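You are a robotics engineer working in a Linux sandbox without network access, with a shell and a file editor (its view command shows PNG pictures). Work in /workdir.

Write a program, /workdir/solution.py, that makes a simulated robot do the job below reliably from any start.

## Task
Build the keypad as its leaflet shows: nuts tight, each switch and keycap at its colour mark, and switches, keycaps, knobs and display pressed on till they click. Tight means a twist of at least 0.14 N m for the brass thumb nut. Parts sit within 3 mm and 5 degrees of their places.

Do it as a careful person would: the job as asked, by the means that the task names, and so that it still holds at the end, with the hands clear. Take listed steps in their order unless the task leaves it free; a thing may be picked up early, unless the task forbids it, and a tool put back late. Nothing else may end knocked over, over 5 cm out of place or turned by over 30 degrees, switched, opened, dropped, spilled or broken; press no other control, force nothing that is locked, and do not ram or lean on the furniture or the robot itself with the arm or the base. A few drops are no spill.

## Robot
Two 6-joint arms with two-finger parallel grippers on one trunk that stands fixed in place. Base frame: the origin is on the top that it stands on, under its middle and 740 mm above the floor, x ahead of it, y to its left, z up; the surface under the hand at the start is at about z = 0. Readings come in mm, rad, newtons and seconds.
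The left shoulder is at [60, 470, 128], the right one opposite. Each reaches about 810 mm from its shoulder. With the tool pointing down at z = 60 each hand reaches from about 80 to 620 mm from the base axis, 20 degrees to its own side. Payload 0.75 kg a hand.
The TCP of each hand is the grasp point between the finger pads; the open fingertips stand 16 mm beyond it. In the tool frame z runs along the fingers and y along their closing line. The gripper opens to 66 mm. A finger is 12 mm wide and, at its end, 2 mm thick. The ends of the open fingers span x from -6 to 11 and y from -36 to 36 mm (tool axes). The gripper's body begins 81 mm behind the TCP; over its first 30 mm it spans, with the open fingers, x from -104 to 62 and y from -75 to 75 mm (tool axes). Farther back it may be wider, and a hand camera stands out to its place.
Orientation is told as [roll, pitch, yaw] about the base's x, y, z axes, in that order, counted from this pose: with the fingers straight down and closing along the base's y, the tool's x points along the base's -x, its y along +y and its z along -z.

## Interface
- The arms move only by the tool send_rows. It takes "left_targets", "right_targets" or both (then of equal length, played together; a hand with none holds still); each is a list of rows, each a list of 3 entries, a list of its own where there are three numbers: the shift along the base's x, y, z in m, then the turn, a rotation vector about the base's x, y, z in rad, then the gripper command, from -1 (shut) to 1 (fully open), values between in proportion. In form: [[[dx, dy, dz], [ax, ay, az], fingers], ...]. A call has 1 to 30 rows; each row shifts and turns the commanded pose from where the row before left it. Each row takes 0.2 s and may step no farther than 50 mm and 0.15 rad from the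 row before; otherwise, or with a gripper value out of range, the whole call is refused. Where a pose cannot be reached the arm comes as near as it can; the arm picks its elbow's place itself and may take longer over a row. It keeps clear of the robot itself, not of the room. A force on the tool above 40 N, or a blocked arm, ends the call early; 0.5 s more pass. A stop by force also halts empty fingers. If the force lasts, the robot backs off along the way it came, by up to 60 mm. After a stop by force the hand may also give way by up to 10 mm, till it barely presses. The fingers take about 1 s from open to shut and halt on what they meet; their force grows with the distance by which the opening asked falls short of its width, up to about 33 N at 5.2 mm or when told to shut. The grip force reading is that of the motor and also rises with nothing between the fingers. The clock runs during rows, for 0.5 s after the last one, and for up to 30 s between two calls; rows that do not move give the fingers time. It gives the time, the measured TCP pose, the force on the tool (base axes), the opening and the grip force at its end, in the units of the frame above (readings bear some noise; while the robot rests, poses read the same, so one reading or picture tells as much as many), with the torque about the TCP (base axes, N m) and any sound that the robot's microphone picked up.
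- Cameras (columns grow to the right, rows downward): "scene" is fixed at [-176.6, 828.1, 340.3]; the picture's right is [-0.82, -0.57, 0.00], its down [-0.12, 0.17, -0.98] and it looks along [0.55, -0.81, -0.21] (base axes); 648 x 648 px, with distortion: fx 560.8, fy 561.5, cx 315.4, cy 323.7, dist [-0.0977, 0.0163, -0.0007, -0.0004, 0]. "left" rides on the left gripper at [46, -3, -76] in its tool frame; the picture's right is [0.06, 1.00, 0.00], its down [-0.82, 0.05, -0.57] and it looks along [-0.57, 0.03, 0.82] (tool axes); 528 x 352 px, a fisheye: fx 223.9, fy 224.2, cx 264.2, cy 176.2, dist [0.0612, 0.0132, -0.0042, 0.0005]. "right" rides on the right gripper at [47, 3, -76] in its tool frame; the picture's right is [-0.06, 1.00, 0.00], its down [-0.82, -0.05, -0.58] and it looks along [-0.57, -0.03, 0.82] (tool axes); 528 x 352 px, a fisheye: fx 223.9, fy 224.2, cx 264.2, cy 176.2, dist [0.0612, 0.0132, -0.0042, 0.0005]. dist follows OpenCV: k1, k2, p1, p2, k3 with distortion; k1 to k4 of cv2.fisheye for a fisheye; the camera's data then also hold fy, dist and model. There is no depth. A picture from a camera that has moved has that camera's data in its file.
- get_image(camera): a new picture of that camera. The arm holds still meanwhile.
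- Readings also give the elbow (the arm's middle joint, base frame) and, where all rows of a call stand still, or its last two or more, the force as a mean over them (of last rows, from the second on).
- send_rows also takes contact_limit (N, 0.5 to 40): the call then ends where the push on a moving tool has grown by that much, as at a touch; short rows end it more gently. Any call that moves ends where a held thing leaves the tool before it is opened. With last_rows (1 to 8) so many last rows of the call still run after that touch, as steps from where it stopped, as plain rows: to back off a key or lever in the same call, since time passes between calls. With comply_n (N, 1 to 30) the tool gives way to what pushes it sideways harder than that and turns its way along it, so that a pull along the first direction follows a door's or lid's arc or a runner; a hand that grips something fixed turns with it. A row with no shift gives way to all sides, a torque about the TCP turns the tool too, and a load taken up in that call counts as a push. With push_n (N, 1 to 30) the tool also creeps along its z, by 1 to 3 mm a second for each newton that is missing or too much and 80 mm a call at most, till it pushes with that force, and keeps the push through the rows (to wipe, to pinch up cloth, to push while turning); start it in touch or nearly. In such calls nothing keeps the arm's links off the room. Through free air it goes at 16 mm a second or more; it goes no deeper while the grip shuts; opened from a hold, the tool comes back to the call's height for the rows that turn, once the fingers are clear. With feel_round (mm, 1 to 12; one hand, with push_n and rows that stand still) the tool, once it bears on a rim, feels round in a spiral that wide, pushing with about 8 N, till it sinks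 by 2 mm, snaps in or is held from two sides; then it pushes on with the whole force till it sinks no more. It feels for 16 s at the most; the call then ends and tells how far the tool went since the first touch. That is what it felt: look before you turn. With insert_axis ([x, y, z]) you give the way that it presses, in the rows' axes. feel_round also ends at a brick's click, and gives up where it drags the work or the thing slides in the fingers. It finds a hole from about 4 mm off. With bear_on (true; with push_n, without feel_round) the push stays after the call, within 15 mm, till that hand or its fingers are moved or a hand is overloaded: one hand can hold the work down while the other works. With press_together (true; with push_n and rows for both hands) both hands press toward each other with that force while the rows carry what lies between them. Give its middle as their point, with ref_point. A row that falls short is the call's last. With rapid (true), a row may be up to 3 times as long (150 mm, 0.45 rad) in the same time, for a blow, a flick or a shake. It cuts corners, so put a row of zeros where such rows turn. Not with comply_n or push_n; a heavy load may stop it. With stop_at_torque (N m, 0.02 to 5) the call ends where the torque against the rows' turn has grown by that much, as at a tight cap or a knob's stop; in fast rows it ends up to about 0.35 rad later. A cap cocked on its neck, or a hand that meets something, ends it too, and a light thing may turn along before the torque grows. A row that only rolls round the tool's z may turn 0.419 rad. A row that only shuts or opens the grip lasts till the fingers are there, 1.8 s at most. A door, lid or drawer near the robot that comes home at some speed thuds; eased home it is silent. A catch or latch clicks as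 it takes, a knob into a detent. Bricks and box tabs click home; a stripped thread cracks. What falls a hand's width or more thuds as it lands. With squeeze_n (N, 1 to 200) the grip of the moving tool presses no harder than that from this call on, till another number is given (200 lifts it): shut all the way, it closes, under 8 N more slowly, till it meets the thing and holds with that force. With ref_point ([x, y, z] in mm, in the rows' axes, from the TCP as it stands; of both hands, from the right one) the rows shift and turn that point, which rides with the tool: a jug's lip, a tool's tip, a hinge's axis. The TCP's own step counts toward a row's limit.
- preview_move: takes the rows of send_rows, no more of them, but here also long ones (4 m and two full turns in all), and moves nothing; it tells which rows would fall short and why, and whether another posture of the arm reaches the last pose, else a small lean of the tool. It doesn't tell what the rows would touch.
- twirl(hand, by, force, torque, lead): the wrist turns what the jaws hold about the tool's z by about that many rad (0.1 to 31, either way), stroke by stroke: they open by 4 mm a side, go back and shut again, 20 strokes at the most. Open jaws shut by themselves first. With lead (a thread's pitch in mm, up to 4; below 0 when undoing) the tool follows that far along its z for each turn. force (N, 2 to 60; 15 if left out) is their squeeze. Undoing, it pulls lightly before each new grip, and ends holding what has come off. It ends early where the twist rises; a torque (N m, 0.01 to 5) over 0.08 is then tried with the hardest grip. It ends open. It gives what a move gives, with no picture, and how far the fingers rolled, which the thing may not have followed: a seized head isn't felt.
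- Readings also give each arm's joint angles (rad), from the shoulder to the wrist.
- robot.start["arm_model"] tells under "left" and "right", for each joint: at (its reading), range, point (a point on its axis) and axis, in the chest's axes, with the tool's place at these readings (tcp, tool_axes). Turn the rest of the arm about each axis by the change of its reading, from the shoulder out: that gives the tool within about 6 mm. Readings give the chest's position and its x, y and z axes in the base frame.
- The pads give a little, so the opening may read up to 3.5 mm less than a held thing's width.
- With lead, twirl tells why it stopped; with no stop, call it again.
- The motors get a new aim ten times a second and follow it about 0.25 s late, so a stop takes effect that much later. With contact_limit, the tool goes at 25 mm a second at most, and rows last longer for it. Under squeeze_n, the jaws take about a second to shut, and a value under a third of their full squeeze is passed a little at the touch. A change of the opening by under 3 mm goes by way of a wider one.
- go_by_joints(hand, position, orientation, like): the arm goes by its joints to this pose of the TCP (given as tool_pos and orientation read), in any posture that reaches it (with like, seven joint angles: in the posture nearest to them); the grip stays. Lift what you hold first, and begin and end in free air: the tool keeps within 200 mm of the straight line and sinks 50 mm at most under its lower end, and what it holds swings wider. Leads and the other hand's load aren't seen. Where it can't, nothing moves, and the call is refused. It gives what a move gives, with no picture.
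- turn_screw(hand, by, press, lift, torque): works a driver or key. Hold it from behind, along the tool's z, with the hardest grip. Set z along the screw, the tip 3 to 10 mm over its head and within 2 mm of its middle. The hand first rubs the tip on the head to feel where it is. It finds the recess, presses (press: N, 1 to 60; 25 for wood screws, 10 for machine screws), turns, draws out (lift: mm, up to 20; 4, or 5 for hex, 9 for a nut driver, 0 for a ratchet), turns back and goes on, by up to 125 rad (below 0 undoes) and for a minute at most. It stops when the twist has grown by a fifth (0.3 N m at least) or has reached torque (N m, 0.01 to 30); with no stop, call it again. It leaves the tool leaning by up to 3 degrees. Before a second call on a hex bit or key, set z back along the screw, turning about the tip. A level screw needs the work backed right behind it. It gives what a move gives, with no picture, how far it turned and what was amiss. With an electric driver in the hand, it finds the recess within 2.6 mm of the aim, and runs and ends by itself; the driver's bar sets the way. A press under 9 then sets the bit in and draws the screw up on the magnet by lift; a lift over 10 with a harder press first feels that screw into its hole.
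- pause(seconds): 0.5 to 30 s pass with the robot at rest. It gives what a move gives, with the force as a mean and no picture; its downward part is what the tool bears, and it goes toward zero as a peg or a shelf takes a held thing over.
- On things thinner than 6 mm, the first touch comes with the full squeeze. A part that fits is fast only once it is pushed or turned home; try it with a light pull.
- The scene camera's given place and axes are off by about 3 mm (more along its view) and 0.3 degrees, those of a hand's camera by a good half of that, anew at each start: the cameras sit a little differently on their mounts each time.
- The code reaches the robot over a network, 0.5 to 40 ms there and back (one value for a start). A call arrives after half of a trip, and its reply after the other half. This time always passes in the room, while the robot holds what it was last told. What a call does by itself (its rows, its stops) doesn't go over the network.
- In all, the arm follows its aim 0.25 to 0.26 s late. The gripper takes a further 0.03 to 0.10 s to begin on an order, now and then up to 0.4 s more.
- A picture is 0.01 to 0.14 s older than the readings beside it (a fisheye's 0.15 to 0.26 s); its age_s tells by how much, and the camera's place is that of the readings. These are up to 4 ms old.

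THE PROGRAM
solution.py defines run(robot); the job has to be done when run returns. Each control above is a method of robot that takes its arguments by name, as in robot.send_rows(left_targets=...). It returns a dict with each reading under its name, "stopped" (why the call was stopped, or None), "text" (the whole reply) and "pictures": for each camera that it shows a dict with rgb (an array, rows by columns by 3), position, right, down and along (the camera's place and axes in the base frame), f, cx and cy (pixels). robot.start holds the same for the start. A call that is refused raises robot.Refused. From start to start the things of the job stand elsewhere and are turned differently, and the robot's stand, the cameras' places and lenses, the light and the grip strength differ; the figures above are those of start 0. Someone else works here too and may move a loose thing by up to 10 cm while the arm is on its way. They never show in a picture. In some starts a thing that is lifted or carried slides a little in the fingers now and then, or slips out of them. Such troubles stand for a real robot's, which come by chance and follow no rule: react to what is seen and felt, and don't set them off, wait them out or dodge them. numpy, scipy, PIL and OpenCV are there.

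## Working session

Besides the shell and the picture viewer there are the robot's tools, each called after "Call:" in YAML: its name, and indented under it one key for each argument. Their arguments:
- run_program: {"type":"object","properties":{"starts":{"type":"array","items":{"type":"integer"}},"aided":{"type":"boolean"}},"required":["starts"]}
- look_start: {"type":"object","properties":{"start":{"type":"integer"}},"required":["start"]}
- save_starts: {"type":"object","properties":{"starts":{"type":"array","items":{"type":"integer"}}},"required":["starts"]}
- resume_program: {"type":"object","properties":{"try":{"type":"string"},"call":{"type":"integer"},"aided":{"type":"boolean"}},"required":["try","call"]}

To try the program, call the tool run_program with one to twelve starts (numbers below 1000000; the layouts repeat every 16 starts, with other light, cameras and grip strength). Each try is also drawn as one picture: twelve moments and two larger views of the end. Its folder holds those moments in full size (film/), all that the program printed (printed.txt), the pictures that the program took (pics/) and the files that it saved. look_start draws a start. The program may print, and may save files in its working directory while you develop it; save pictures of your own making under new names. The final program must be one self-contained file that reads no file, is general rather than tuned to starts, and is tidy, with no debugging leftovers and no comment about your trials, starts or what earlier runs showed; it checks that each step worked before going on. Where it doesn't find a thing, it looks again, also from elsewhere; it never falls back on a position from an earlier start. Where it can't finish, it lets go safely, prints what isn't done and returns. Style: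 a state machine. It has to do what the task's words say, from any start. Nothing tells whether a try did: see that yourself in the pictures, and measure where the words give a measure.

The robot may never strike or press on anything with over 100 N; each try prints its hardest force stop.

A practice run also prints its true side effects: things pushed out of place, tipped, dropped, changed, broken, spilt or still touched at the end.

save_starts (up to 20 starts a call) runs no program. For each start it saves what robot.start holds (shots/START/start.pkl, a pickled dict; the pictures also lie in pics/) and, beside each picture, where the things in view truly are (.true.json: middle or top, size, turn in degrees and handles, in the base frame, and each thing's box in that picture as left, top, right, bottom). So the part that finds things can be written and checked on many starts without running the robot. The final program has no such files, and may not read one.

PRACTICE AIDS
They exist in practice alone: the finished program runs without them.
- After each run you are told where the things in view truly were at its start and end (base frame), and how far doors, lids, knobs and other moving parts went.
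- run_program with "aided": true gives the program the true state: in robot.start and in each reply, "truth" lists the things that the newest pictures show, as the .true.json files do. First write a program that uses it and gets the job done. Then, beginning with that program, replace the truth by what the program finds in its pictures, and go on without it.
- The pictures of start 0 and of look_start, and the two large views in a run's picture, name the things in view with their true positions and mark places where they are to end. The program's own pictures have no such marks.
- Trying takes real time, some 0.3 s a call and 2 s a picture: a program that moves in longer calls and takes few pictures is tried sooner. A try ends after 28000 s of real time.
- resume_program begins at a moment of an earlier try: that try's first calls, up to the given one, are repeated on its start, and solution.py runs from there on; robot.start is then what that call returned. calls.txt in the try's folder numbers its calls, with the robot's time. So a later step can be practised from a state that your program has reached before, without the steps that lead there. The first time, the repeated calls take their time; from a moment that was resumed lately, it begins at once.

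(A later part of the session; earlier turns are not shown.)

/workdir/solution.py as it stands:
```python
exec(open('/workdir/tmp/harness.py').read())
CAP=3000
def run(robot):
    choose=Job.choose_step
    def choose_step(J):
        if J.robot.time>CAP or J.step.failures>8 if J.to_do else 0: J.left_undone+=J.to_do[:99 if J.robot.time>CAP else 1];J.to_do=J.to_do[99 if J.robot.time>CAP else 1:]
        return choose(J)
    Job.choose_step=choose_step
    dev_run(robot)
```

```bash
cd /workdir; wc -l src/*; cat tmp/harness.py; cat src/a_base.py
```

```text
   166 src/a_base.py
   166 src/b_view.py
    92 src/c_align.py
   228 src/d_boards.py
   209 src/e_small.py
   262 src/f_find.py
   304 src/m_arm.py
    80 src/n_survey.py
   167 src/o_plan.py
   773 src/p_job.py
  2447 total
# dev harness: exec'd inside solution.py during development
exec(open('/workdir/tmp/dev.py').read())
import re,traceback
LOG=open('log.txt','w')
def log(*a): print(*a,file=LOG,flush=True)
def start_no(): return int(os.getcwd().split('start')[-1].split('_')[0])
def text(r): return ' '.join(l for l in r['text'].split('\n') if not re.match(r'(left_|right_|chest|time:|stops so far|hardest press|(left|right) joints allow)',l)).strip()[:200]
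def ps(F): return '%s %s'%(F[:3,3].round(1),np.degrees(Rotation.from_matrix(F[:3,:3]).as_euler('xyz')).round(1))
class Spy:
    def __init__(s,robot): s.r=robot;s.start=robot.start;s.n=0;s.truth={};s.Refused=robot.Refused;s.last=None;s.time=0;s.tag=''
    def __getattr__(s,name):
        f=getattr(s.r,name)
        def call(**k):
            r=f(**k);s.n+=1;s.last=r;s.time=r.get('time',s.time)
            for t in r.get('truth') or []: s.truth[t['name']]=t
            if (name!='get_image' or 'heard' in r['text']) and text(r): log('  #%d'%s.n,name,{a:b for a,b in k.items() if a.startswith('stop')} or '','|',text(r))
            return r
        return call
def _look(a):
    r=a.listen(a.robot.get_image(camera=a.side));p=r['pictures'][a.side]
    d=dict(h=a.side,pic=p,tag=a.robot.tag,op=float(a.reading('opening')),truth=r.get('truth'),cal=a.calibration.values.copy(),mount=a.calibration.mount,gains=a.gains,blur=a.calibration.blur)
    os.makedirs('rec',exist_ok=True);pickle.dump(d,open('rec/%04d.pkl'%a.robot.n,'wb'))
    v=View(p,a.calibration,float(a.reading('opening')),a.gains);v.n=a.robot.n;return v
Arm.look=_look
def traced(cls):
    import functools
    for name in 'survey clear_way move_case find_board pick_board start_nut lay_board put_board_back check_board find_part pick_part set_part_down check_hold align_part press_part press_from_above check_part run_nut_down take_nut_anew tighten_nut recover lose_part finish take_back final_check'.split():
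        if not hasattr(cls,name): continue
        def wrap_(f,name):
            @functools.wraps(f)
            def g(s):
                s.robot.tag=name+' '+(s.step.name if s.to_do else '');log('%s #%d t=%.0f cpu=%.0f wall=%.0f'%(s.robot.tag,s.robot.n,s.robot.time,time.process_time(),time.time()-T0));return f(s)
            return g
        setattr(cls,name,wrap_(getattr(cls,name),name))
T0=time.time();traced(Job)
def dev_run(robot,prepare=None):
    import contextlib
    J=Job(Spy(robot))
    if prepare: prepare(J)
    try:
        with contextlib.redirect_stdout(LOG): J.run()
    except Exception: log(traceback.format_exc())
    log('END t=%.0f'%J.robot.time)
"""Builds the keypad: boards onto the case, nuts, switches, keycaps, display and knobs.

Lengths are in mm, angles in rad, poses are 4 x 4 matrices. A part's own frame has its origin in
the middle of its underside, x along the key row (red to yellow) and y toward the orange rim.
"""
from collections import namedtuple
from copy import copy
from itertools import product, takewhile

import cv2
import numpy as np
from scipy.spatial.transform import Rotation
from scipy.special import ndtri
from scipy.stats import theilslopes

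cv2.setNumThreads(1)


# ---------------------------------------------------------------- poses

def pose(at=(0, 0, 0), turn=(0, 0, 0)):
    """The pose with this origin and this rotation vector."""
    result = np.eye(4)
    result[:3, :3] = cv2.Rodrigues(np.array(turn, float))[0]
    result[:3, 3] = at
    return result


def level(at, yaw=0.0):
    return pose(at, (0, 0, yaw))


def hand_down(at, yaw=0.0):
    """The tool pose with the fingers straight down."""
    return level(at, yaw) @ np.diag([-1.0, 1.0, -1.0, 1.0])


def inverse(frame):
    return np.linalg.inv(frame)


def apply(frame, points):
    return np.asarray(points, float) @ frame[:3, :3].T + frame[:3, 3]


def turn_of(frame):
    return Rotation.from_matrix(frame[:3, :3]).as_rotvec()


def yaw_of(frame):
    return np.arctan2(frame[1, 0], frame[0, 0])


def tilt_of(frame):
    return np.arccos(np.clip(frame[2, 2], -1, 1))


def wrap(angle, period=2 * np.pi):
    return (angle + period / 2) % period - period / 2


def nudged(frame, step):
    """The frame shifted by step[:3] and turned about its own origin by step[3:], in outer axes."""
    result = pose(turn=step[3:]) @ frame
    result[:3, 3] = frame[:3, 3] + step[:3]
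    return result


def step_to(start, goal):
    """The step that nudges start into goal."""
    return np.r_[goal[:3, 3] - start[:3, 3], turn_of(goal @ inverse(start))]


def unit(vectors):
    return vectors / (np.linalg.norm(vectors, axis=-1, keepdims=True) + 1e-12)


def first(entry):
    return entry[0]


def jacobian(function, values, steps):
    """The function's value and its slopes by finite differences."""
    here = function(values)
    columns = [(function(values + step * axis) - here) / step for step, axis in zip(steps, np.eye(len(values)))]
    return here, np.array(columns).T


def robust_step(slopes, errors, scale, offsets, spreads, trust=1):
    """A Gauss-Newton step under a Cauchy loss, with a Gaussian prior that pulls the offsets to zero."""
    weighted = slopes.T * trust / (scale ** 2 + errors ** 2)
    prior = 1 / np.asarray(spreads, float) ** 2
    return -np.linalg.solve(weighted @ slopes + np.diag(prior), weighted @ errors + prior * offsets)


# ---------------------------------------------------------------- arm geometry

SHOULDERS = {"left": np.array([60.0, 470.0, 128.0]), "right": np.array([60.0, -470.0, 128.0])}
FEET = [((0, 0), 65), ((60, -470), 100), ((60, 470), 100)]      # of the robot's pole and arms, as middle and radius
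LINKS = [((0, 0, 0), 2), ((0, 0, 0), 1), ((59.55, 0, 300), 1), ((0, 0, 300), 2), ((0, 0, 0), 1), ((0, 0, 0), 2)]
WRIST_TO_TCP = 199.8
MOUNTS = {"left": pose((46.5, -2.8, -76.48), np.radians([-28.10, -26.45, 83.61])),
          "right": pose((46.42, 2.8, -76.28), np.radians([-26.89, -28.56, 90.22]))}


def beside_feet(points):
    """How far points lie from the robot's feet, seen from above."""
    return np.min([np.linalg.norm(points[..., :2] - middle, axis=-1) - radius for middle, radius in FEET], axis=0)


def chain(side, joints):
    """The tool's pose, and the axis and place of each joint."""
    frame, axes, places = pose(SHOULDERS[side]), [], []
    for angle, (offset, axis) in zip(joints, LINKS):
        frame = frame @ pose(offset, angle * np.eye(3)[axis])
        axes.append(frame[:3, axis])
        places.append(frame[:3, 3])
    return frame @ pose((0, 0, WRIST_TO_TCP)), np.array(axes), np.array(places)


def joints_for(side, tool):
    """The joint angles of a tool pose with the elbow up, or None out of reach."""
    wrist = tool[:3, 3] - WRIST_TO_TCP * tool[:3, 2] - SHOULDERS[side]
    upper, lower, crook = np.hypot(59.55, 300), 300.0, np.arctan2(59.55, 300)
    span = np.linalg.norm(wrist)
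    if not 60 < span < upper + lower:
        return None
    bend = np.arccos((span ** 2 - upper ** 2 - lower ** 2) / (2 * upper * lower))
    lean = np.arccos(wrist[2] / span) - np.arctan2(lower * np.sin(bend), upper + lower * np.cos(bend))
    swing = np.arctan2(wrist[1], wrist[0])
    rest = (inverse(level((0, 0, 0), swing) @ pose(turn=(0, lean + bend, 0))) @ tool)[:3, :3]
    return np.array([swing, lean - crook, bend + crook, np.arctan2(rest[1, 2], rest[0, 2]),
                     np.arccos(np.clip(rest[2, 2], -1, 1)), np.arctan2(rest[2, 1], -rest[2, 0])])


class Calibration:
    """How an arm's true pose differs from its readings, where its camera truly sits and how it blurs."""

    # Joint offsets, sag of shoulder and elbow, lean and height of the stand.
    SPREADS = np.array([0.02, 0.02, 0.02, 0.05, 0.05, 0.05, 0.008, 0.008, 0.004, 0.004, 1.0])

    def __init__(self, side):
        self.side = side
        self.values = np.zeros(len(self.SPREADS))
        self.mount, self.blur = MOUNTS[side], 1.0

    def true_pose(self, joints, values=None):
        values = self.values if values is None else values
        forearm = np.sin(joints[1] + joints[2])
        sag = [0, values[6] * (np.sin(joints[1] + 0.2) + 0.6 * forearm - 1), values[7] * (forearm - 0.8), 0, 0, 0]
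        shoulder = SHOULDERS[self.side]
        stand = pose(shoulder + (0, 0, values[10]), (values[8], values[9], 0)) @ pose(-shoulder)
        return stand @ chain(self.side, joints + values[:6] + sag)[0]

    def to_true(self, read):
        return self.true_pose(joints_for(self.side, read))

    def to_read(self, true):
        """The pose that the readings show when the tool is truly here, or None out of reach."""
        read = true
        for _ in range(6):
            joints = joints_for(self.side, read)
            if joints is None:
                return None
            read = read @ inverse(self.true_pose(joints)) @ true
        return read
```

```bash
cd /workdir; cat src/p_job.py | sed -n 1,420p
```

```text
# ---------------------------------------------------------------- the job

MOST_FAILURES = 14
GOOD_SHARE = 0.35       # of a large part's outline that a picture has to bear out
BOARD_TRAVEL = 75.0     # the height at which boards are carried
BOARD_FLOORS = (17, 4, 29)      # about how high a loose board lies: on the rack, on the bench, on the studs
SMALL_PARTS_REGION = np.array([(10, -580), (515, 110)])
BOARDS_REGION = np.array([(60, -120), (540, 450)])


class Step:
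    """One board or small part that goes onto the case, or, without a place there, only out of its way."""

    def __init__(self, part, at=None, under=None, near=None):
        self.part, self.under, self.failures = part, under, 0
        self.near = near        # where to fetch it from, if that matters
        self.mounted = False    # whether it has been let go on its seat
        self.snapped = False    # whether it has been heard to snap in
        self.pops = 0           # the count of pops when it was last known to be home
        self.twists = []        # what a nut has borne in each stroke
        self.board = part if isinstance(part, Board) else None
        if self.board:
            self.name, self.seat = part.name, pose(part.seat)
        else:
            self.kind, self.name = part[0], f"{part[1]} {part[0]}"
            self.shape, self.fitting = SHAPES[self.kind], FITTINGS[self.kind]
            self.seat = None if at is None else pose((*at, self.fitting.home))


def leaflet_steps():
    steps = []
    for board in BOARDS:
        steps.append(Step(board, under=steps[-1] if steps else None))
    plate = steps[-1]
    steps += [Step(("nut", "brass"), (x, STUD_Y), plate) for x in STUD_X]
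    switches = [Step(("switch", colour), (KEY_X[colour], STUD_Y), plate) for colour in COLOURS]
    steps += switches + [Step(("cap", switch.part[1]), switch.seat[:2, 3], switch) for switch in switches]
    steps.append(Step(("display", "purple"), apply(pose(CIRCUIT.seat), HEADER.mean(axis=0))[:2], plate))
    return steps + [Step(("knob", "grey"), CIRCUIT.seat[:2] + at, plate) for at in ENCODERS]


class Job:
    """The state machine. Each state is a method that returns the next state."""

    def __init__(self, robot):
        self.robot = robot
        self.left, self.right = Arm(robot, "left"), Arm(robot, "right")
        self.arm = self.left            # the arm at work; all poses are as this arm sees them
        self.to_do, self.done, self.left_undone = leaflet_steps(), [], []
        self.mat = self.case = self.case_goal = self.drag = None
        self.case_moves = 0
        self.case_seen = 0.0            # when a picture last bore out both the sides and the ends of the case
        self.overview = None            # a picture of the case from before a board in the hand hides it
        self.surveyed = False
        self.boards, self.homes = {}, {}    # where each loose board was last seen, and where it can be put back
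        self.sightings = []
        self.target = None              # the sighting being fetched, with its pictures and its pose
        self.grip = self.held = None    # the grip in use, and the pose of the held part in the tool's frame

    def run(self):
        state = self.survey
        while state:
            try:
                state = state()
            except Exception as trouble:
                log('TROUBLE',trouble,'' if isinstance(trouble,Trouble) else __import__('traceback').format_exc())  #dbg
                print(f"trouble in {state.__name__}: {trouble}")
                if state == self.finish or not self.to_do:
                    break
                self.step.failures += 1
                state = self.finish if self.step.failures > 2 * MOST_FAILURES else self.recover
        missing = [step.name for step in self.left_undone + self.to_do]
        missing += ["a part that popped out and did not click again"] * (self.right.clicks() < len(self.pressed()))
        print("not done: " + ", ".join(missing) if missing else "the keypad is built")

    @property
    def step(self):
        return self.to_do[0]

    # ------------------------------------------------------------ what lies where

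    def pressed(self):
        """The steps done whose parts hold by a click."""
        return [step for step in self.done if not step.board and step.fitting.force]

    def keypad(self, *more):
        """The case with all that is on it by now, and with what these further steps add."""
        steps = self.done + list(more)
        blocks = [block(apply(step.seat, square(*step.shape.size)), step.fitting.home) for step in steps if not step.board]
        return stack([step.board for step in steps if step.board], blocks)

    def obstacles(self, but=None):
        """Boxes around the mat, the keypad and the loose small parts."""
        along = self.mat[1] - self.mat[0]
        boxes = [(level(self.mat[0], np.arctan2(along[1], along[0])), [(0, 0, -20), (np.linalg.norm(along), 840, MAT_TOP)])]
        boxes += [(self.case, corners) for corners in self.keypad().blocks + [block(square(*CASE.size), -20)]]
        boxes += [(self.case, block(circle(6, STUD_TOP, (x, STUD_Y)), 0)) for x in STUD_X]
        for sighting in self.sightings:
            score, part = sighting.best()
            if sighting is not but and score > 0.75:
                boxes.append((sighting.fits[part][1], block(square(*SHAPES[part[0]].size + 2), -10)))
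            elif sighting is not but and sighting.clearness > 0.25:
                boxes.append((pose(sighting.at), block(square(22, 22, 8), -20)))
        return boxes

    def free_spot(self, near):
        """A bare place on the mat, close to a point."""
        boards = [footprint(CASE, self.case)] + [footprint(board, frame) for board, frame in self.boards.items()]

        def cost(spot):
            room = [np.linalg.norm((spot - sighting.at)[:2]) - 12 for sighting in self.sightings]
            room += [-inside(corners, spot) for corners in boards]
            room += [inside(self.mat, spot), 540 - reach_of("right", spot)]
            return shortfall(np.array(room) / 42) + np.linalg.norm((spot - near)[:2]) / 600

        return min(ground_grid((210, -370), (440, 10), MAT_TOP, 12.0).reshape(-1, 3), key=cost)

    def look_past(self, view):
        """A copy of the picture without the pixels of the thing in the hand."""
        view = copy(view)
        if self.held is not None:
            corners = self.step.board.rim if self.step.board else self.step.shape.corners
            view.blank(apply(view.tool @ self.held, corners))
        return view

    def search(self, board, last_seen, floors):
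        """Looks for a large part where it was last seen, then all over the arm's side. Returns its pose."""
        self.arm.gap = self.arm.gap if self.held is not None else FULL_OPENING
        for all_over in (False, True):
            views = [self.look_past(view) for view in look_from(self.arm, SURVEYS[self.arm.side] * all_over)]
            at = (locate(views, board, floors, BENCH)[0] if all_over else last_seen)[:3, 3]
            views = []
            for _ in range(4):
                views.append(self.look_past(look_at(self.arm, at, 105, views)))
                frame, shares = locate(views, board, floors, at[:2] + [[-170], [170]])
                if min(shares) > GOOD_SHARE and len(views) > 1:
                    return frame
                if shares[0] > GOOD_SHARE:
                    at = (at + frame[:3, 3]) / 2
                elif len(views) > 1:
                    break
        raise Trouble(f"the {board.name} is not to be seen")

    def find_case(self):
        self.case = self.search(self.keypad(), self.case, [MAT_TOP + CASE_FEET])
        self.case_seen = self.arm.reply["time"]

    def sees_case(self, views):
        """Updates the case's pose if these pictures bear it out. Its ends, which may glare, need not show every time."""
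        keypad, now = self.keypad(), self.arm.reply["time"]
        rounds = [(4, NEAR, True), (4, WIDE, True)] + [(1.5, NEAR, False)] * (now < self.case_seen + 90)
        for lengthwise, reaches, with_ends in rounds:
            frame, (sides, ends) = follow_outlines(views, keypad, level(self.case[:3, 3], yaw_of(self.case)),
                                                   (lengthwise, 4, 3, 0.006, 0.006, 0.03), reaches)
            counts = follow_outlines.last  #dbg
            newest = follow_outlines(views[-1:], keypad, frame, (1, 1, 1, 0.003, 0.003, 0.005), (3, 2))[1][0]
            log('  case #%d'%views[-1].n,ps(frame),'by',(inverse(self.case)@frame)[:3,3].round(1),'%.2f %.2f'%(sides,ends),*counts,'newest %.2f'%newest)  #dbg
            if sides > GOOD_SHARE and newest > 0.6 * GOOD_SHARE and (ends > GOOD_SHARE or not with_ends):
                self.case, self.case_seen = frame, now if with_ends else self.case_seen
                return True
        return False

    def measure_case(self, views):
        if not self.sees_case(views):
            self.arm.rise(30)
            self.find_case()
            raise Trouble("the case was not where it had been")

    def use(self, arm):
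        if arm is not self.arm:
            park(self.arm)
            self.arm = arm
            self.find_case()

    def sight(self, views, region):
        """Renews the sightings in a region as far as these pictures show it, the wanted part on the keypad included."""
        self.sightings = [old for old in self.sightings if np.any(old.at[:2] < region[0])
                          or np.any(old.at[:2] > region[1]) or not clear_views(views, old.at, 1)]
        self.sightings += find_sightings(views, footprint(CASE, self.case), region)
        if self.done and not self.step.board:
            alike = [step.seat[:3, 3] for step in self.done if not step.board and step.part[1] == self.step.part[1]]
            alike += [CIRCUIT.seat + (*at, 0) for at in ENCODERS if self.step.kind != "knob"]
            self.sightings += find_strays(views, self.case, self.step.part, apply(self.case, np.reshape(alike, (-1, 3))))

    def look_around(self, at):
        views = []
        for _ in range(3):
            views.append(look_at(self.arm, at, 100, views))
        self.sight(views, np.clip(at[:2] + [[-130], [130]], *SMALL_PARTS_REGION))

    def seen_on_seat(self, view):
        """Whether the part shows on its seat, in this picture or else in one from elsewhere."""
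        step, views = self.step, [view]
        while True:
            self.measure_case(views[-1:])
            seat = self.case @ step.seat
            score, frame = Matcher(views[-1], apply(seat, step.shape.middle), step.shape, 6).match(seat)
            log('  on seat %.2f'%score,(inverse(seat)@frame)[:2,3].round(1),paint_of(patches_of(views[-1:],step.kind,frame),step.kind,frame))  #dbg
            bare = likeness(views[-1:], "switch", self.case @ step.under.seat) if step.kind == "cap" else 0
            seen = score > max(SHOWN[step.kind], bare) and np.linalg.norm(step_to(seat, frame)[:2]) < 4
            if seen or len(views) > 1:
                return seen
            views.append(look_at(self.arm, seat[:3, 3], 55, views))

    # ------------------------------------------------------------ states: the course of the job

    def survey(self):
        """Calibrates both arms and notes where the boards, the mat, the case and the small parts lie."""
        self.arm = self.left
        views = calibrate(self.left)
        self.boards = {board: locate(views, board, BOARD_FLOORS[:2], BOARDS_REGION)[0] for board in BOARDS}
        self.arm = self.right
        views = calibrate(self.right)
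        self.mat = find_mat(views)
        self.case, shares = locate(views, CASE, [MAT_TOP + CASE_FEET], BENCH)
        if min(shares) < GOOD_SHARE:
            self.find_case()
        self.sight(views, SMALL_PARTS_REGION)
        align(self.right, views, touch_mat(self.right, [self.free_spot(near) for near in TOUCH_PLACES]))
        self.mat, self.surveyed = find_mat(views), True
        if min(shares) > GOOD_SHARE:
            self.case = follow_outlines(views, CASE, self.case, (8, 8, 10, 0.01, 0.01, 0.05), WIDE)[0]
        log('  case after touches',ps(self.case))  #dbg
        return self.choose_step

    def choose_step(self):
        while self.to_do and (self.step.failures > MOST_FAILURES or self.step.under in self.left_undone):
            self.left_undone.append(self.to_do.pop(0))
        if self.right.clicks() < len(self.pressed()) and not (self.to_do and self.step.mounted):
            self.doubt_a_part()
        if not self.to_do:
            return self.finish
        if not self.surveyed:
            return self.survey
        if self.step.seat is not None and self.plan_case():
            return self.clear_way
        self.use(self.left if self.step.board else self.right)
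        if self.step.mounted:
            return self.check_board if self.step.board else self.check_part
        return self.find_board if self.step.board else self.find_part

    def doubt_a_part(self):
        """A part has popped out: puts the nearest of those that have not been checked since back on the list."""
        doubted = [step for step in self.pressed()
                   if step.pops < self.right.pops and all(other.under is not step for other in self.done)]
        if doubted:
            hand = inverse(self.case) @ self.right.true_pose()
            self.redo(min(doubted, key=lambda step: np.linalg.norm(step_to(hand, step.seat)[:2])))

    def redo(self, step):
        step.twists = []
        self.done.remove(step)
        self.to_do.insert(0, step)

    def plan_case(self):
        """Whether the case has to be moved; if so, sets its goal and the next drag toward it."""
        for_boards = self.step.board is not None
        now = awkwardness(self.case, for_boards, self.mat)
        margin = 0.9 if self.case_goal is None and (self.done or self.case_moves) else 0.3
        if now > margin and self.case_goal is None:
            self.case_goal = place_for_case(
                self.case, for_boards, self.mat, [point for board, frame in self.boards.items() for point in apply(frame, board.rim)],
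                [sighting.at for sighting in self.sightings if sighting.best()[0] > 0.75])
        self.drag = None
        if now > margin and now > awkwardness(self.case_goal, for_boards, self.mat) + margin and self.case_moves < 14:
            top = max([CASE.size[2]] + [step.board.seat[2] + step.board.size[2] for step in self.done if step.board])
            self.drag = next_drag(self.case, self.case_goal, self.mat, top, self.obstacles(), self.arm.side)
        log('  awkward %.2f'%now,'goal',None if self.case_goal is None else (ps(self.case_goal),'%.2f'%awkwardness(self.case_goal,for_boards,self.mat)),self.drag and (self.drag.side,self.drag.end,ps(self.drag.way[-1])))  #dbg
        self.case_goal = self.case_goal if self.drag else None
        return self.drag is not None

    def clear_way(self):
        """Has a small part set aside if it lies where the case is to go."""
        self.case_moves += 1
        for sighting in self.sightings:
            score, part = sighting.best()
            if score > 0.75 and self.case_moves < 8 and in_the_way(self.drag.way, self.case_goal, sighting.at)[0]:
                self.to_do.insert(0, Step(part, near=sighting.at))
                return self.choose_step
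        return self.move_case

    def step_done(self):
        log('DONE',self.step.name,'failures',self.step.failures)  #dbg
        self.step.pops = self.right.pops
        self.done.append(self.to_do.pop(0))
        return self.choose_step

    def recover(self):
        """Lifts the hand clear, and goes on with or without the part in it."""
        if self.held is None and self.arm.gap == 0:
            self.arm.set_gap(36)
        self.arm.rise(40)
        if self.held is None:
            return self.choose_step
        if not self.arm.holds(self.grip.width):
            return self.lose_part
        if self.step.board:
            return self.put_board_back
        take_anew = self.step.failures % 3 == 0 or self.step.seat is None or not self.grip.direct
        return self.set_part_down if take_anew else self.check_hold

    def lose_part(self):
        """The part has left the fingers; it is looked for where it may have fallen."""
        at = apply(self.arm.true_pose(), self.held[:3, 3])
        print(f"the {self.step.name} slipped out of the fingers")
        self.held = None
        self.arm.set_gap(FULL_OPENING)
        if self.step.board:
            self.boards[self.step.board] = pose(np.r_[at[:2], RACK_TOP])
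        else:
            self.look_around(at * (1, 1, 0) + 15 * UP)
        return self.choose_step

    def finish(self):
        if self.held is not None:
            self.put_board_back() if self.step.board else self.set_part_down()
        self.arm.rise(30)
        park(self.arm)

    # ------------------------------------------------------------ states: the case and the boards

    def move_case(self):
        """Leads one end of the case toward where both arms reach it, by the stud or by the nut on it."""
        self.use(self.left if self.drag.side == "left" else self.right)
        arm, end, grip = self.arm, self.drag.end, self.drag.grip
        arm.gap = FULL_OPENING
        arm.arrive(raised(self.case @ grip, 50))
        if not self.sees_case([arm.look()]):
            self.find_case()
            arm.arrive(raised(self.case @ grip, 50))
        arm.gap = STUD_GAP
        arm.land(raised(self.case @ grip, 8), 1.5)
        arm.sink_to((self.case @ grip)[2, 3] + 1.5)
        arm.set_gap(0)
        log('  shut',arm.reading('opening'),arm.reading('finger_force'))  #dbg
        nuts = [step for step in self.done if not step.board and step.kind == "nut" and step.seat[0, 3] * end > 0]
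        if arm.holds(SHAPES["nut"].size[0] if nuts else 5):
            floor = arm.true_pose()[2, 3]
            for _ in range(5):
                if arm.true_pose()[2, 3] < floor + 6:
                    arm.shift(8 * UP, pace=4, rest=2)
            way = dragged(self.case, end, self.drag.way[-1])
            lifted = step_to(arm.to_read(way[0] @ grip), arm.aim)
            log('  lifted',lifted.round(2),'real %.1f'%(arm.true_pose()[2,3]-floor))  #dbg
            stopped = arm.follow([nudged(arm.to_read(frame @ grip), lifted) for frame in way[1:] + way[-1:]])
            for _ in range(3):
                short = step_to(arm.true_pose(), way[-1] @ grip)[:2]
                if not stopped and np.linalg.norm(short) > 5:
                    stopped = arm.shift(np.clip(short, -20, 20), pace=6, rest=2)
            self.case = raised(arm.true_pose() @ inverse(grip), floor - arm.true_pose()[2, 3])
            log('  at end real %.1f'%(arm.true_pose()[2,3]-floor),arm.reading('contact_force'))  #dbg
            arm.sink_to(floor + 2, beyond=20)
        arm.set_gap(STUD_GAP)
        arm.rise(50)
        for step in nuts:
            self.redo(step)
        self.find_case()
        return self.choose_step

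    def find_board(self):
        """Takes a close look at the case and at the board, and chooses the grip."""
        arm, board = self.arm, self.step.board
        arm.gap = FULL_OPENING
        if self.step.failures:
            self.boards[board] = self.search(board, self.boards[board], BOARD_FLOORS)
        lying, seat = self.boards[board], self.case @ self.step.seat
        if board is DAMPER and np.sin(yaw_of(lying)) > 0:
            lying = lying @ level((0, 0, 0), np.pi)
        tool = min(board_grips(), key=lambda grip: strain(arm.side, lying @ grip) + strain(arm.side, seat @ grip)
                   + reach_of(arm.side, (seat @ grip)[:3, 3]) / 500)
        # A board that has come to lie on the case hides it; it goes back to its place first.
        on_case = beside_case(self.case, apply(lying, board.rim)).min() < 3 and board in self.homes
        if not on_case:
            arm.go(board_view(seat, tool))
            self.overview = arm.look()
            self.measure_case([self.overview])
        arm.arrive(board_view(lying, tool))
        view = arm.look()
        lying, shares = follow_outlines([view], board, lying, (6, 6, 4, 0.1, 0.02, 0.05), WIDE[1:])
        log('  board #%d'%view.n,ps(lying),shares.round(2),*follow_outlines.last)  #dbg
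        if min(shares) < 0.7 * GOOD_SHARE:
            raise Trouble(f"the {board.name} is not where it had been")
        away = 0 if on_case else away_from_mat(view, board, lying)
        if not on_case and (away or board not in self.homes):
            self.homes[board] = lying @ pose((0, 24 * away, 0))
        if board is CIRCUIT and (on_case or away):
            self.grip = Grip(0, lying, by_header(tool), 5, 18, False)
        else:
            self.grip = Grip(0, lying, tool, board.size[1], board.size[1] + 14, not on_case)
        return self.pick_board

    def pick_board(self):
        arm, grip = self.arm, self.grip
        tool = grip.part @ grip.tool
        arm.gap = min(grip.gap, FULL_OPENING)
        arm.land(raised(tool, 10), 1.2)
        if grip.direct and grip.part[2, 3] > RACK_TOP - 5:
            arm.sink_to(tool[2, 3])
        else:
            arm.feel_down(arm.true_pose()[2, 3] - tool[2, 3] + 2, ease=0.4)
        arm.set_gap(0)
        log('  shut',arm.reading('opening'),(inverse(tool)@arm.true_pose())[:3,3].round(1))  #dbg
        if not arm.holds(grip.width):
            arm.set_gap(grip.gap)
            raise Trouble(f"the fingers missed the {self.step.name}")
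        self.held = inverse(arm.true_pose()) @ grip.part
        arm.shift(40 * UP, pace=10)
        return self.lay_board if grip.direct else self.put_board_back

    def put_board_back(self):
        arm, home = self.arm, self.homes[self.step.board]
        arm.arrive(raised(home @ inverse(self.held), 30), over=BOARD_TRAVEL, pace=30)
        arm.feel_down(34)
        arm.set_gap(self.grip.width + LETTING_GO)
        self.held, self.boards[self.step.board] = None, home
        self.step.failures += 1
        arm.rise(45)
        return self.choose_step
```

```bash
cd /workdir; cat src/p_job.py | sed -n 420,780p
```

```text
        return self.choose_step

    def measure_board(self, view, spreads, reaches):
        """Updates the pose of the board in the hand. Returns whether the picture bears it out."""
        if not self.arm.holds(self.grip.width):
            raise Trouble(f"the {self.step.name} is no longer in the hand")
        frame, shares = follow_outlines([view], self.step.board, view.tool @ self.held, spreads, reaches)
        log('  held #%d'%view.n,ps(inverse(view.tool@self.held)@frame),shares.round(2),*follow_outlines.last,'to seat',ps(inverse(self.case@self.step.seat)@frame))  #dbg
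        if min(shares) > 0.7 * GOOD_SHARE:
            self.held = inverse(view.tool) @ frame
        return min(shares) > 0.7 * GOOD_SHARE

    def lay_board(self):
        """Lowers the board over the studs and lets go above its seat, for it to slide down them."""
        arm, step = self.arm, self.step

        def goal(height):
            return raised(self.case @ step.seat @ inverse(self.held), height)

        arm.arrive(goal(38), over=BOARD_TRAVEL, pace=30)
        view = arm.look()
        if not (self.measure_board(view, (2, 2, 2, 0.03, 0.03, 0.02), NEAR)
                or self.measure_board(view, (6, 6, 6, 0.1, 0.1, 0.05), (20,) + WIDE)):
            raise Trouble(f"the {step.name} has shifted in the fingers")
        hover = STUD_TOP - step.seat[2, 3] + 5
        for _ in range(4):
            arm.land(goal(hover), 0.6)
            view = arm.look()
            self.measure_board(view, (1, 1, 1.5, 0.01, 0.015, 0.01), NEAR)
            self.measure_case([self.overview, self.look_past(view)])
            log('  holes',self.hole_misses().round(1).tolist())  #dbg
            if np.linalg.norm(self.hole_misses()[:, :2], axis=1).max() < 1.0:
                break
        # Beside the circuit board there is no room for a finger below the top of the rim.
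        arm.sink_to(goal(9.5 if step.board is CIRCUIT else 2)[2, 3])
        if step.board is not CIRCUIT:
            self.measure_board(arm.look(), (2, 2, 2, 0.03, 0.05, 0.02), NEAR)
            log('  holes sunk',self.hole_misses().round(1).tolist())  #dbg
            if self.hole_misses()[:, 2].max() > -1.5:
                raise Trouble(f"the {step.name} did not go over the studs")
        arm.set_gap(self.grip.width + LETTING_GO)
        self.held, step.mounted = None, True
        arm.rise(45)
        return self.check_board

    def hole_misses(self):
        """Where the holes of the board in the hand are, each counted from the top of its stud."""
        studs = np.array([(x, STUD_Y, STUD_TOP) for x in STUD_X])
        holes = (studs - self.step.seat[:3, 3]) * (1, 1, 0)
        return apply(inverse(self.case) @ self.arm.true_pose() @ self.held, holes) - studs

    def check_board(self):
        """Looks whether the board lies flat on its seat, judged against the case in the same picture."""
        arm, step = self.arm, self.step
        self.boards[step.board] = self.case @ step.seat
        arm.gap, step.mounted = FULL_OPENING, False
        arm.go(board_view(self.case @ step.seat, self.grip.tool), over=0)
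        view, below = arm.look(), self.keypad()
        below.blocks = self.keypad(step).blocks
        case, shares = follow_outlines([view], below, self.case, (4, 4, 3, 0.006, 0.006, 0.03))
        log('  case under it',(inverse(self.case)@case)[:3,3].round(1),shares.round(2),*follow_outlines.last)  #dbg
        self.case = case if shares[0] > GOOD_SHARE else self.case
        frame, shares = follow_outlines([view], step.board, self.case @ step.seat, (3, 3, 3, 0.03, 0.03, 0.02))
        off = step_to(self.case @ step.seat, frame)
        log('  laid #%d'%view.n,ps(inverse(self.case@step.seat)@frame),shares.round(2),*follow_outlines.last)  #dbg
        if min(shares) < 0.7 * GOOD_SHARE or np.linalg.norm(off[:3] / (3, 3, 4)) > 1 or np.linalg.norm(off[3:]) > 0.045:
            raise Trouble(f"the {step.name} does not lie on its seat")
        del self.boards[step.board]
        return self.step_done

    # ------------------------------------------------------------ states: fetching a small part

    def find_part(self):
        """Takes a close look at the likeliest sighting of the part."""
        arm, part = self.arm, self.step.part
        arm.gap = FULL_OPENING
        likely = [sighting for sighting in self.sightings if part not in sighting.ruled_out and sighting.rating(part) > 0.33]
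        if self.step.near is not None:
            likely = [sighting for sighting in likely if np.linalg.norm(sighting.at - self.step.near) < 25]
            if not likely:
                self.to_do.pop(0)
                return self.choose_step
        if not likely:
            self.sight(look_from(arm, SURVEYS[arm.side]), SMALL_PARTS_REGION)
            raise Trouble(f"the {self.step.name} had to be searched for anew")
        sighting = self.target = max(likely, key=lambda entry: entry.rating(part))
        expected = sighting.best()[0] > 0.75
        sighting.ruled_out.add(part)
        sighting.inspect(lambda earlier: look_at(arm, sighting.at, 35, earlier), part)
        log('  inspect',part,sighting.at.round(),[v.n for v in sighting.views],{p[0][:3]+p[1][:3]:round(f[0],2) for p,f in sighting.fits.items() if p},ps(sighting.fits[part][1]) if part in sighting.fits else '')  #dbg
        score, seen = sighting.best()
        if seen == part and score > 0.68 - 0.012 * self.step.failures:
            sighting.ruled_out.clear()
            return self.pick_part
        if expected and score < 0.68:
            self.look_around(sighting.at)
            raise Trouble(f"the {self.step.name} is not where it had been")
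        return self.find_part

    def pick_part(self):
        arm, step, sighting = self.arm, self.step, self.target
        frame = sighting.fits[step.part][1]
        upright, lowest = tilt_of(frame) < 0.16, step.shape.lowest(frame)
        frame = level(frame[:3, 3], yaw_of(frame)) if upright else frame
        # On the bench, the floor tells the height better than the pictures do.
        lift = MAT_TOP * (inside(self.mat, sighting.at) + lowest > 0.5) - step.shape.lowest(frame)
        if not sighting.floor and (upright or abs(lift) < 5):
            frame = raised(frame, lift)
        options = grips(arm.side, step.kind, frame, self.obstacles(but=sighting))
        grip = next((grip for grip in options[:16] if arm.can_go(raised(grip.part @ grip.tool, 3))), None)
        if grip is None:
            raise Trouble(f"there is no way to take hold of the {step.name}")
        log('  grip cost %.2f'%grip.cost,'direct',grip.direct,'gap',grip.gap,ps(grip.part@grip.tool@hand_down((0,0,0))))  #dbg
        arm.gap, frame = grip.gap, grip.part
        arm.arrive(raised(frame @ grip.tool, 35))
        lean, standing = 0.1 * (not upright), upright and not sighting.floor
        spreads = (3, 3, 3 * (not standing), lean, lean, max(lean, 0.15 * bool(step.shape.period)))
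        clear = apply(frame, step.shape.corners)[:, 2].max() + 3 - apply(frame @ grip.tool, finger_ends(20))[:, 2].min()
        for height in (clear, 4):
            sighting.views = ([] if standing else sighting.views) + [arm.look()]
            frame = fit_shape(patches_of(sighting.views, step.kind, frame), step.part, frame, spreads, (3, 2, 1, 0, 0))
            score = likeness(sighting.views[-1:], step.kind, frame)
            log('  pre #%d'%sighting.views[-1].n,ps(frame),'%.2f'%score)  #dbg
            if score < 0.3:
                raise Trouble(f"the {step.name} has moved")
            arm.land(raised(frame @ grip.tool, height), 1.2 if height > 4 else 0.8)
        arm.sink_to((frame @ grip.tool)[2, 3])
        arm.set_gap(0)
        if not arm.holds(grip.width):
            arm.set_gap(grip.gap)
            raise Trouble(f"the fingers missed the {step.name}")
        # The pads centre and square the part; they leave its place and its lean along their faces as it was.
        off = step_to(inverse(grip.tool), inverse(arm.true_pose()) @ frame)
        self.grip, self.held = grip, nudged(inverse(grip.tool), off * (1, 0, 1, 0, 1, 0))
        log('  shut',arm.reading('opening'),'off',off.round(2))  #dbg
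        self.sightings = [other for other in self.sightings if np.linalg.norm((other.at - sighting.at)[:2]) > 12]
        arm.shift(35 * UP, pace=12)
        return self.check_hold if grip.direct and step.seat is not None else self.set_part_down

    def measure_part(self):
        """Updates the pose of the part in the hand. One picture tells little of its depth and lean."""
        arm, step = self.arm, self.step
        if not arm.holds(self.grip.width):
            raise Trouble(f"the {step.name} is no longer in the hand")
        view = arm.look().in_tool()
        patches = patches_of([view], step.kind, self.held)
        frame = fit_shape(patches, step.part, self.held, (4, 0.5, 4, 0.01, 0.15, 0.01), (4, 3, 2, 1, 0, 0, 0))
        loose = frame  #dbg
        if abs(step_to(self.held, frame)[4]) < 0.2:
            before, after = (apply(entry, step.shape.middle) - view.camera[:3, 3] for entry in (self.held, frame))
            slid = abs(after[2] - before[2]) > 3
            shift = after * (1 if slid else before[2] / after[2]) - before
            frame = fit_shape(patches, step.part, pose(shift) @ self.held, (2, 0.5, 2 * slid, 0, 0, 0), (1, 0, 0))
        log('  hold #%d'%view.n,'loose',(step_to(self.held,loose)*[1,1,1,57,57,57]).round(1),'%.2f'%likeness([view],step.kind,loose),'taken',step_to(self.held,frame)[:3].round(1),'%.2f'%likeness([view],step.kind,frame),'at',frame[:3,3].round(1))  #dbg
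        gain = likeness([view], step.kind, frame) - likeness([view], step.kind, self.held)
        log('    gain %.2f'%gain)  #dbg
        if gain > 0.03 or gain > -0.02 and np.linalg.norm(step_to(self.held, frame)[:3]) < 1.2:
            self.held = frame

    def set_part_down(self):
        """Stands the part on a bare place, as upright as it goes, to take it anew from there."""
        arm, step = self.arm, self.step
        spot = self.free_spot(np.array([300, -230, 0]))
        goal = setting_down(arm.side, step.kind, self.held, spot, self.obstacles())
        arm.arrive(raised(goal, 35))
        self.measure_part()
        goal = setting_down(arm.side, step.kind, self.held, spot, self.obstacles())
        log('  set down',ps(goal@self.held),'tool',ps(goal@hand_down((0,0,0))))  #dbg
        arm.arrive(raised(goal, 20), over=0)
        arm.land(raised(goal, 10), 2.0)
        arm.feel_down(18)
        frame = arm.true_pose() @ self.held
        arm.set_gap(self.grip.width + LETTING_GO)
        self.held = None
        self.sightings.append(Sighting(apply(frame, step.shape.middle), 0.5, {step.part: (0.76, frame)}, disturbed=True))
        step.failures += 1
        arm.rise(45)
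        return self.choose_step

    # ------------------------------------------------------------ states: mounting a small part

    def at_seat(self, tool, height):
        """This tool pose, given in the part's frame, with the part this high over its seat and either way round."""
        # The camera sees the case best when it looks from the middle toward the nearer end.
        seat, side = self.step.seat, self.arm.side
        tools = [self.case @ seat @ level((0, 0, 0), np.pi * (seat[0, 3] < 0) + turn) @ tool for turn in (0, np.pi)]
        return raised(tools[strain(side, tools[0]) > strain(side, tools[1]) + 0.4], height)

    def mounting_pose(self, height):
        """The tool pose that has the held part this high over where it first meets its seat."""
        return self.at_seat(inverse(self.held), self.step.fitting.entry - self.step.fitting.home + height)

    def check_hold(self):
        """Measures the part in the fingers against the bare mat beside the keypad."""
        tool = self.mounting_pose(20)
        tool[:2, 3] = self.free_spot(tool[:3, 3])[:2]
        self.arm.go(tool, over=75)
        self.measure_part()
        off = step_to(inverse(self.grip.tool), self.held)
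        if abs(off[0]) > 4 or not -3 < off[2] < 3.5 or abs(off[4]) > 0.1:
            return self.set_part_down
        return self.align_part

    def align_part(self):
        """Looks at the seat and brings the part close over it."""
        arm = self.arm
        arm.arrive(self.mounting_pose(30) @ pose((-30, 0, 0)), over=75)
        overview = self.look_past(arm.look())
        self.measure_case([overview])
        arm.land(self.mounting_pose(11), attempts=1)
        self.measure_case([overview, self.look_past(arm.look())])
        for _ in range(2):
            miss = arm.land(self.mounting_pose(6), 0.55, attempts=5)
            log('  hover miss',(step_to(arm.true_pose(), self.mounting_pose(6))*[1,1,1,57,57,57]).round(1))  #dbg
            if np.linalg.norm(miss[:2]) < 0.7 and abs(miss[2]) < 3:
                break
        if not arm.holds(self.grip.width):
            raise Trouble(f"the {self.step.name} is no longer in the hand")
        return self.start_nut if self.step.kind == "nut" else self.press_part

    def above_seat(self):
        return (inverse(self.case @ self.step.seat) @ self.arm.true_pose() @ self.held)[:3, 3]

    def clicks_due(self):
        """The count of clicks once this part and all before it are home."""
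        return max(self.arm.clicks(), len(self.pressed())) + 1

    def press_part(self):
        """Presses the part on until it clicks; where it bears on a rim, the hand feels round for the way in."""
        arm, step = self.arm, self.step
        snaps, clicks, found = arm.snaps, arm.clicks(), step.fitting.found - step.fitting.home
        arm.press(step.fitting.force, self.above_seat()[2] + 6, self.clicks_due(), self.above_seat()[2] - found)
        log('  pressed',arm.snaps-snaps,self.above_seat().round(1))  #dbg
        if arm.snaps == snaps and self.above_seat()[2] > found and arm.holds(self.grip.width):
            arm.feel_round(step.fitting.force)
            log('  felt round',arm.snaps-snaps,self.above_seat().round(1))  #dbg
        step.snapped, (*aside, height) = arm.snaps > snaps, self.above_seat()
        sunk = -2.5 < height < found and np.hypot(*aside) < 2.5 and step.kind != "cap" and arm.holds(self.grip.width)
        if not step.snapped and not sunk:
            raise Trouble(f"the {step.name} did not go in")
        self.held, step.mounted = None, True
        arm.set_gap(self.grip.width + LETTING_GO)
        arm.rise(45)
        return self.step_done if arm.clicks() > clicks else self.check_part

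    def press_from_above(self):
        """Pushes a part that stands on its seat but may not have clicked, with the shut fingers."""
        arm, step, snaps = self.arm, self.step, self.arm.snaps
        arm.gap, top = 0, self.at_seat(grip_pose((0, 0, 0)), step.shape.height)
        arm.arrive(raised(top, 25), over=0.1)
        arm.land(raised(top, 10), 0.8)
        arm.press(step.fitting.force + 4, 18, self.clicks_due())
        log('  top press',arm.snaps-snaps,(inverse(top)@arm.true_pose())[:3,3].round(1))  #dbg
        step.snapped |= arm.snaps > snaps
        arm.rise(40)
        arm.set_gap(40)
        return self.step_done if step.snapped else self.take_back

    def take_back(self):
        """The part is not home, so it counts as a loose part that lies on the keypad."""
        step = self.step
        frame, step.mounted, step.snapped, step.twists = self.case @ step.seat, False, False, []
        self.sightings.append(Sighting(apply(frame, step.shape.middle), 0.5, {step.part: (0.76, frame)}, True, frame[2, 3]))
        raise Trouble(f"the {step.name} is not home")

    def check_part(self):
        """Looks whether the part that was let go is on its seat."""
        self.arm.gap = 40
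        self.arm.go(self.at_seat(grip_pose((0, 0, 0)) @ pose((-15, 0, 0)), 48), over=75)
        if not self.seen_on_seat(self.arm.look()):
            return self.take_back
        return self.take_nut_anew if self.step.kind == "nut" else self.press_from_above

    # ------------------------------------------------------------ states: the nuts

    def start_nut(self):
        """Sets the nut onto the stud and loosens the grip."""
        arm = self.arm
        if not arm.feel_down(11):
            raise Trouble("the nut did not meet the stud")
        log('  on stud',self.above_seat().round(1))  #dbg
        if np.linalg.norm(self.above_seat()[:2]) > 1.3 and self.step.failures < 4:
            raise Trouble("the nut came down beside the stud's middle")
        self.held, self.step.mounted = None, True
        arm.set_gap(0, 15)
        return self.run_nut_down

    def regrip_nut(self, squeeze):
        """Opens the fingers, rolls back, and shuts them again around the stud. Returns whether they hold the nut."""
        arm = self.arm
        arm.set_gap(28)
        between_tips = apply(arm.true_pose(), (FINGER_MIDDLE - NUT_OFF_MIDDLE, 0, FINGERTIP))
        off = apply(self.case @ self.step.seat, 5.5 * UP) - between_tips
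        arm.shift(np.clip(0.4 * off, -2, 2))
        arm.roll_to(-2.2)
        arm.set_gap(0, squeeze)
        log('    regrip off',off.round(1),'op',arm.reading('opening'))  #dbg
        return arm.holds(self.step.shape.size[0])

    def leave_nut(self):
        self.arm.set_gap(self.step.shape.size[0] + LETTING_GO)
        self.arm.rise(45)

    def run_nut_down(self):
        """Turns the nut with a light grip until it goes hard."""
        for _ in range(14):
            if self.arm.roll_to(2.5, stop_at_torque=0.1) or not self.regrip_nut(15):
                break
        self.leave_nut()
        return self.check_part

    def take_nut_anew(self):
        """Centres the open fingers around the nut."""
        arm, around = self.arm, self.at_seat(grip_pose((0, 0, 0)) @ pose((NUT_OFF_MIDDLE, 0, 0)), self.step.fitting.tips)
        arm.gap = 32
        arm.arrive(raised(around, 20), over=0.1)
        arm.land(raised(around, 3), 0.8)
        arm.sink_to(around[2, 3])
        return self.tighten_nut

    def twist_nut(self, idle):
        """One short stroke. Returns the highest twist that the nut has borne, beyond the wrist's idle twist."""
        twists = []
        while len(twists) < 5 and self.arm.sure_of_aim and max(twists, default=0) < TIGHT + 0.05:
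            self.arm.roll(0.2, 0.1)
            twists.append(self.arm.twist() - idle)
        log('    twists',np.round(twists,2),'idle %.2f'%idle)  #dbg
        return max(twists, default=0)

    def tighten_nut(self):
        """Turns the nut with the hardest grip until it has twice borne more than the twist asked for."""
        arm, step, idle = self.arm, self.step, []
        for _ in range(3):
            arm.roll(0.1)
            idle.append(arm.twist())
        for stroke in range(6):
            if not arm.sure_of_aim or not self.regrip_nut(200):
                break
            step.twists.append(self.twist_nut(np.mean(idle)))
            if sorted([0] + step.twists)[-2] > TIGHT + (0.03 if len(step.twists) < 6 else 0.01):
                self.leave_nut()
                return self.step_done
            if stroke and max(step.twists[-2:]) < 0.06 and step.failures < MOST_FAILURES and self.regrip_nut(15):
                step.failures, step.twists = step.failures + 1, []
                return self.run_nut_down
        bare_stud = stroke == 0 and arm.reading("opening") < 8
        self.leave_nut()
        if bare_stud:
            return self.take_back
        raise Trouble("the nut is not tight yet")


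def run(robot):
    Job(robot).run()
```

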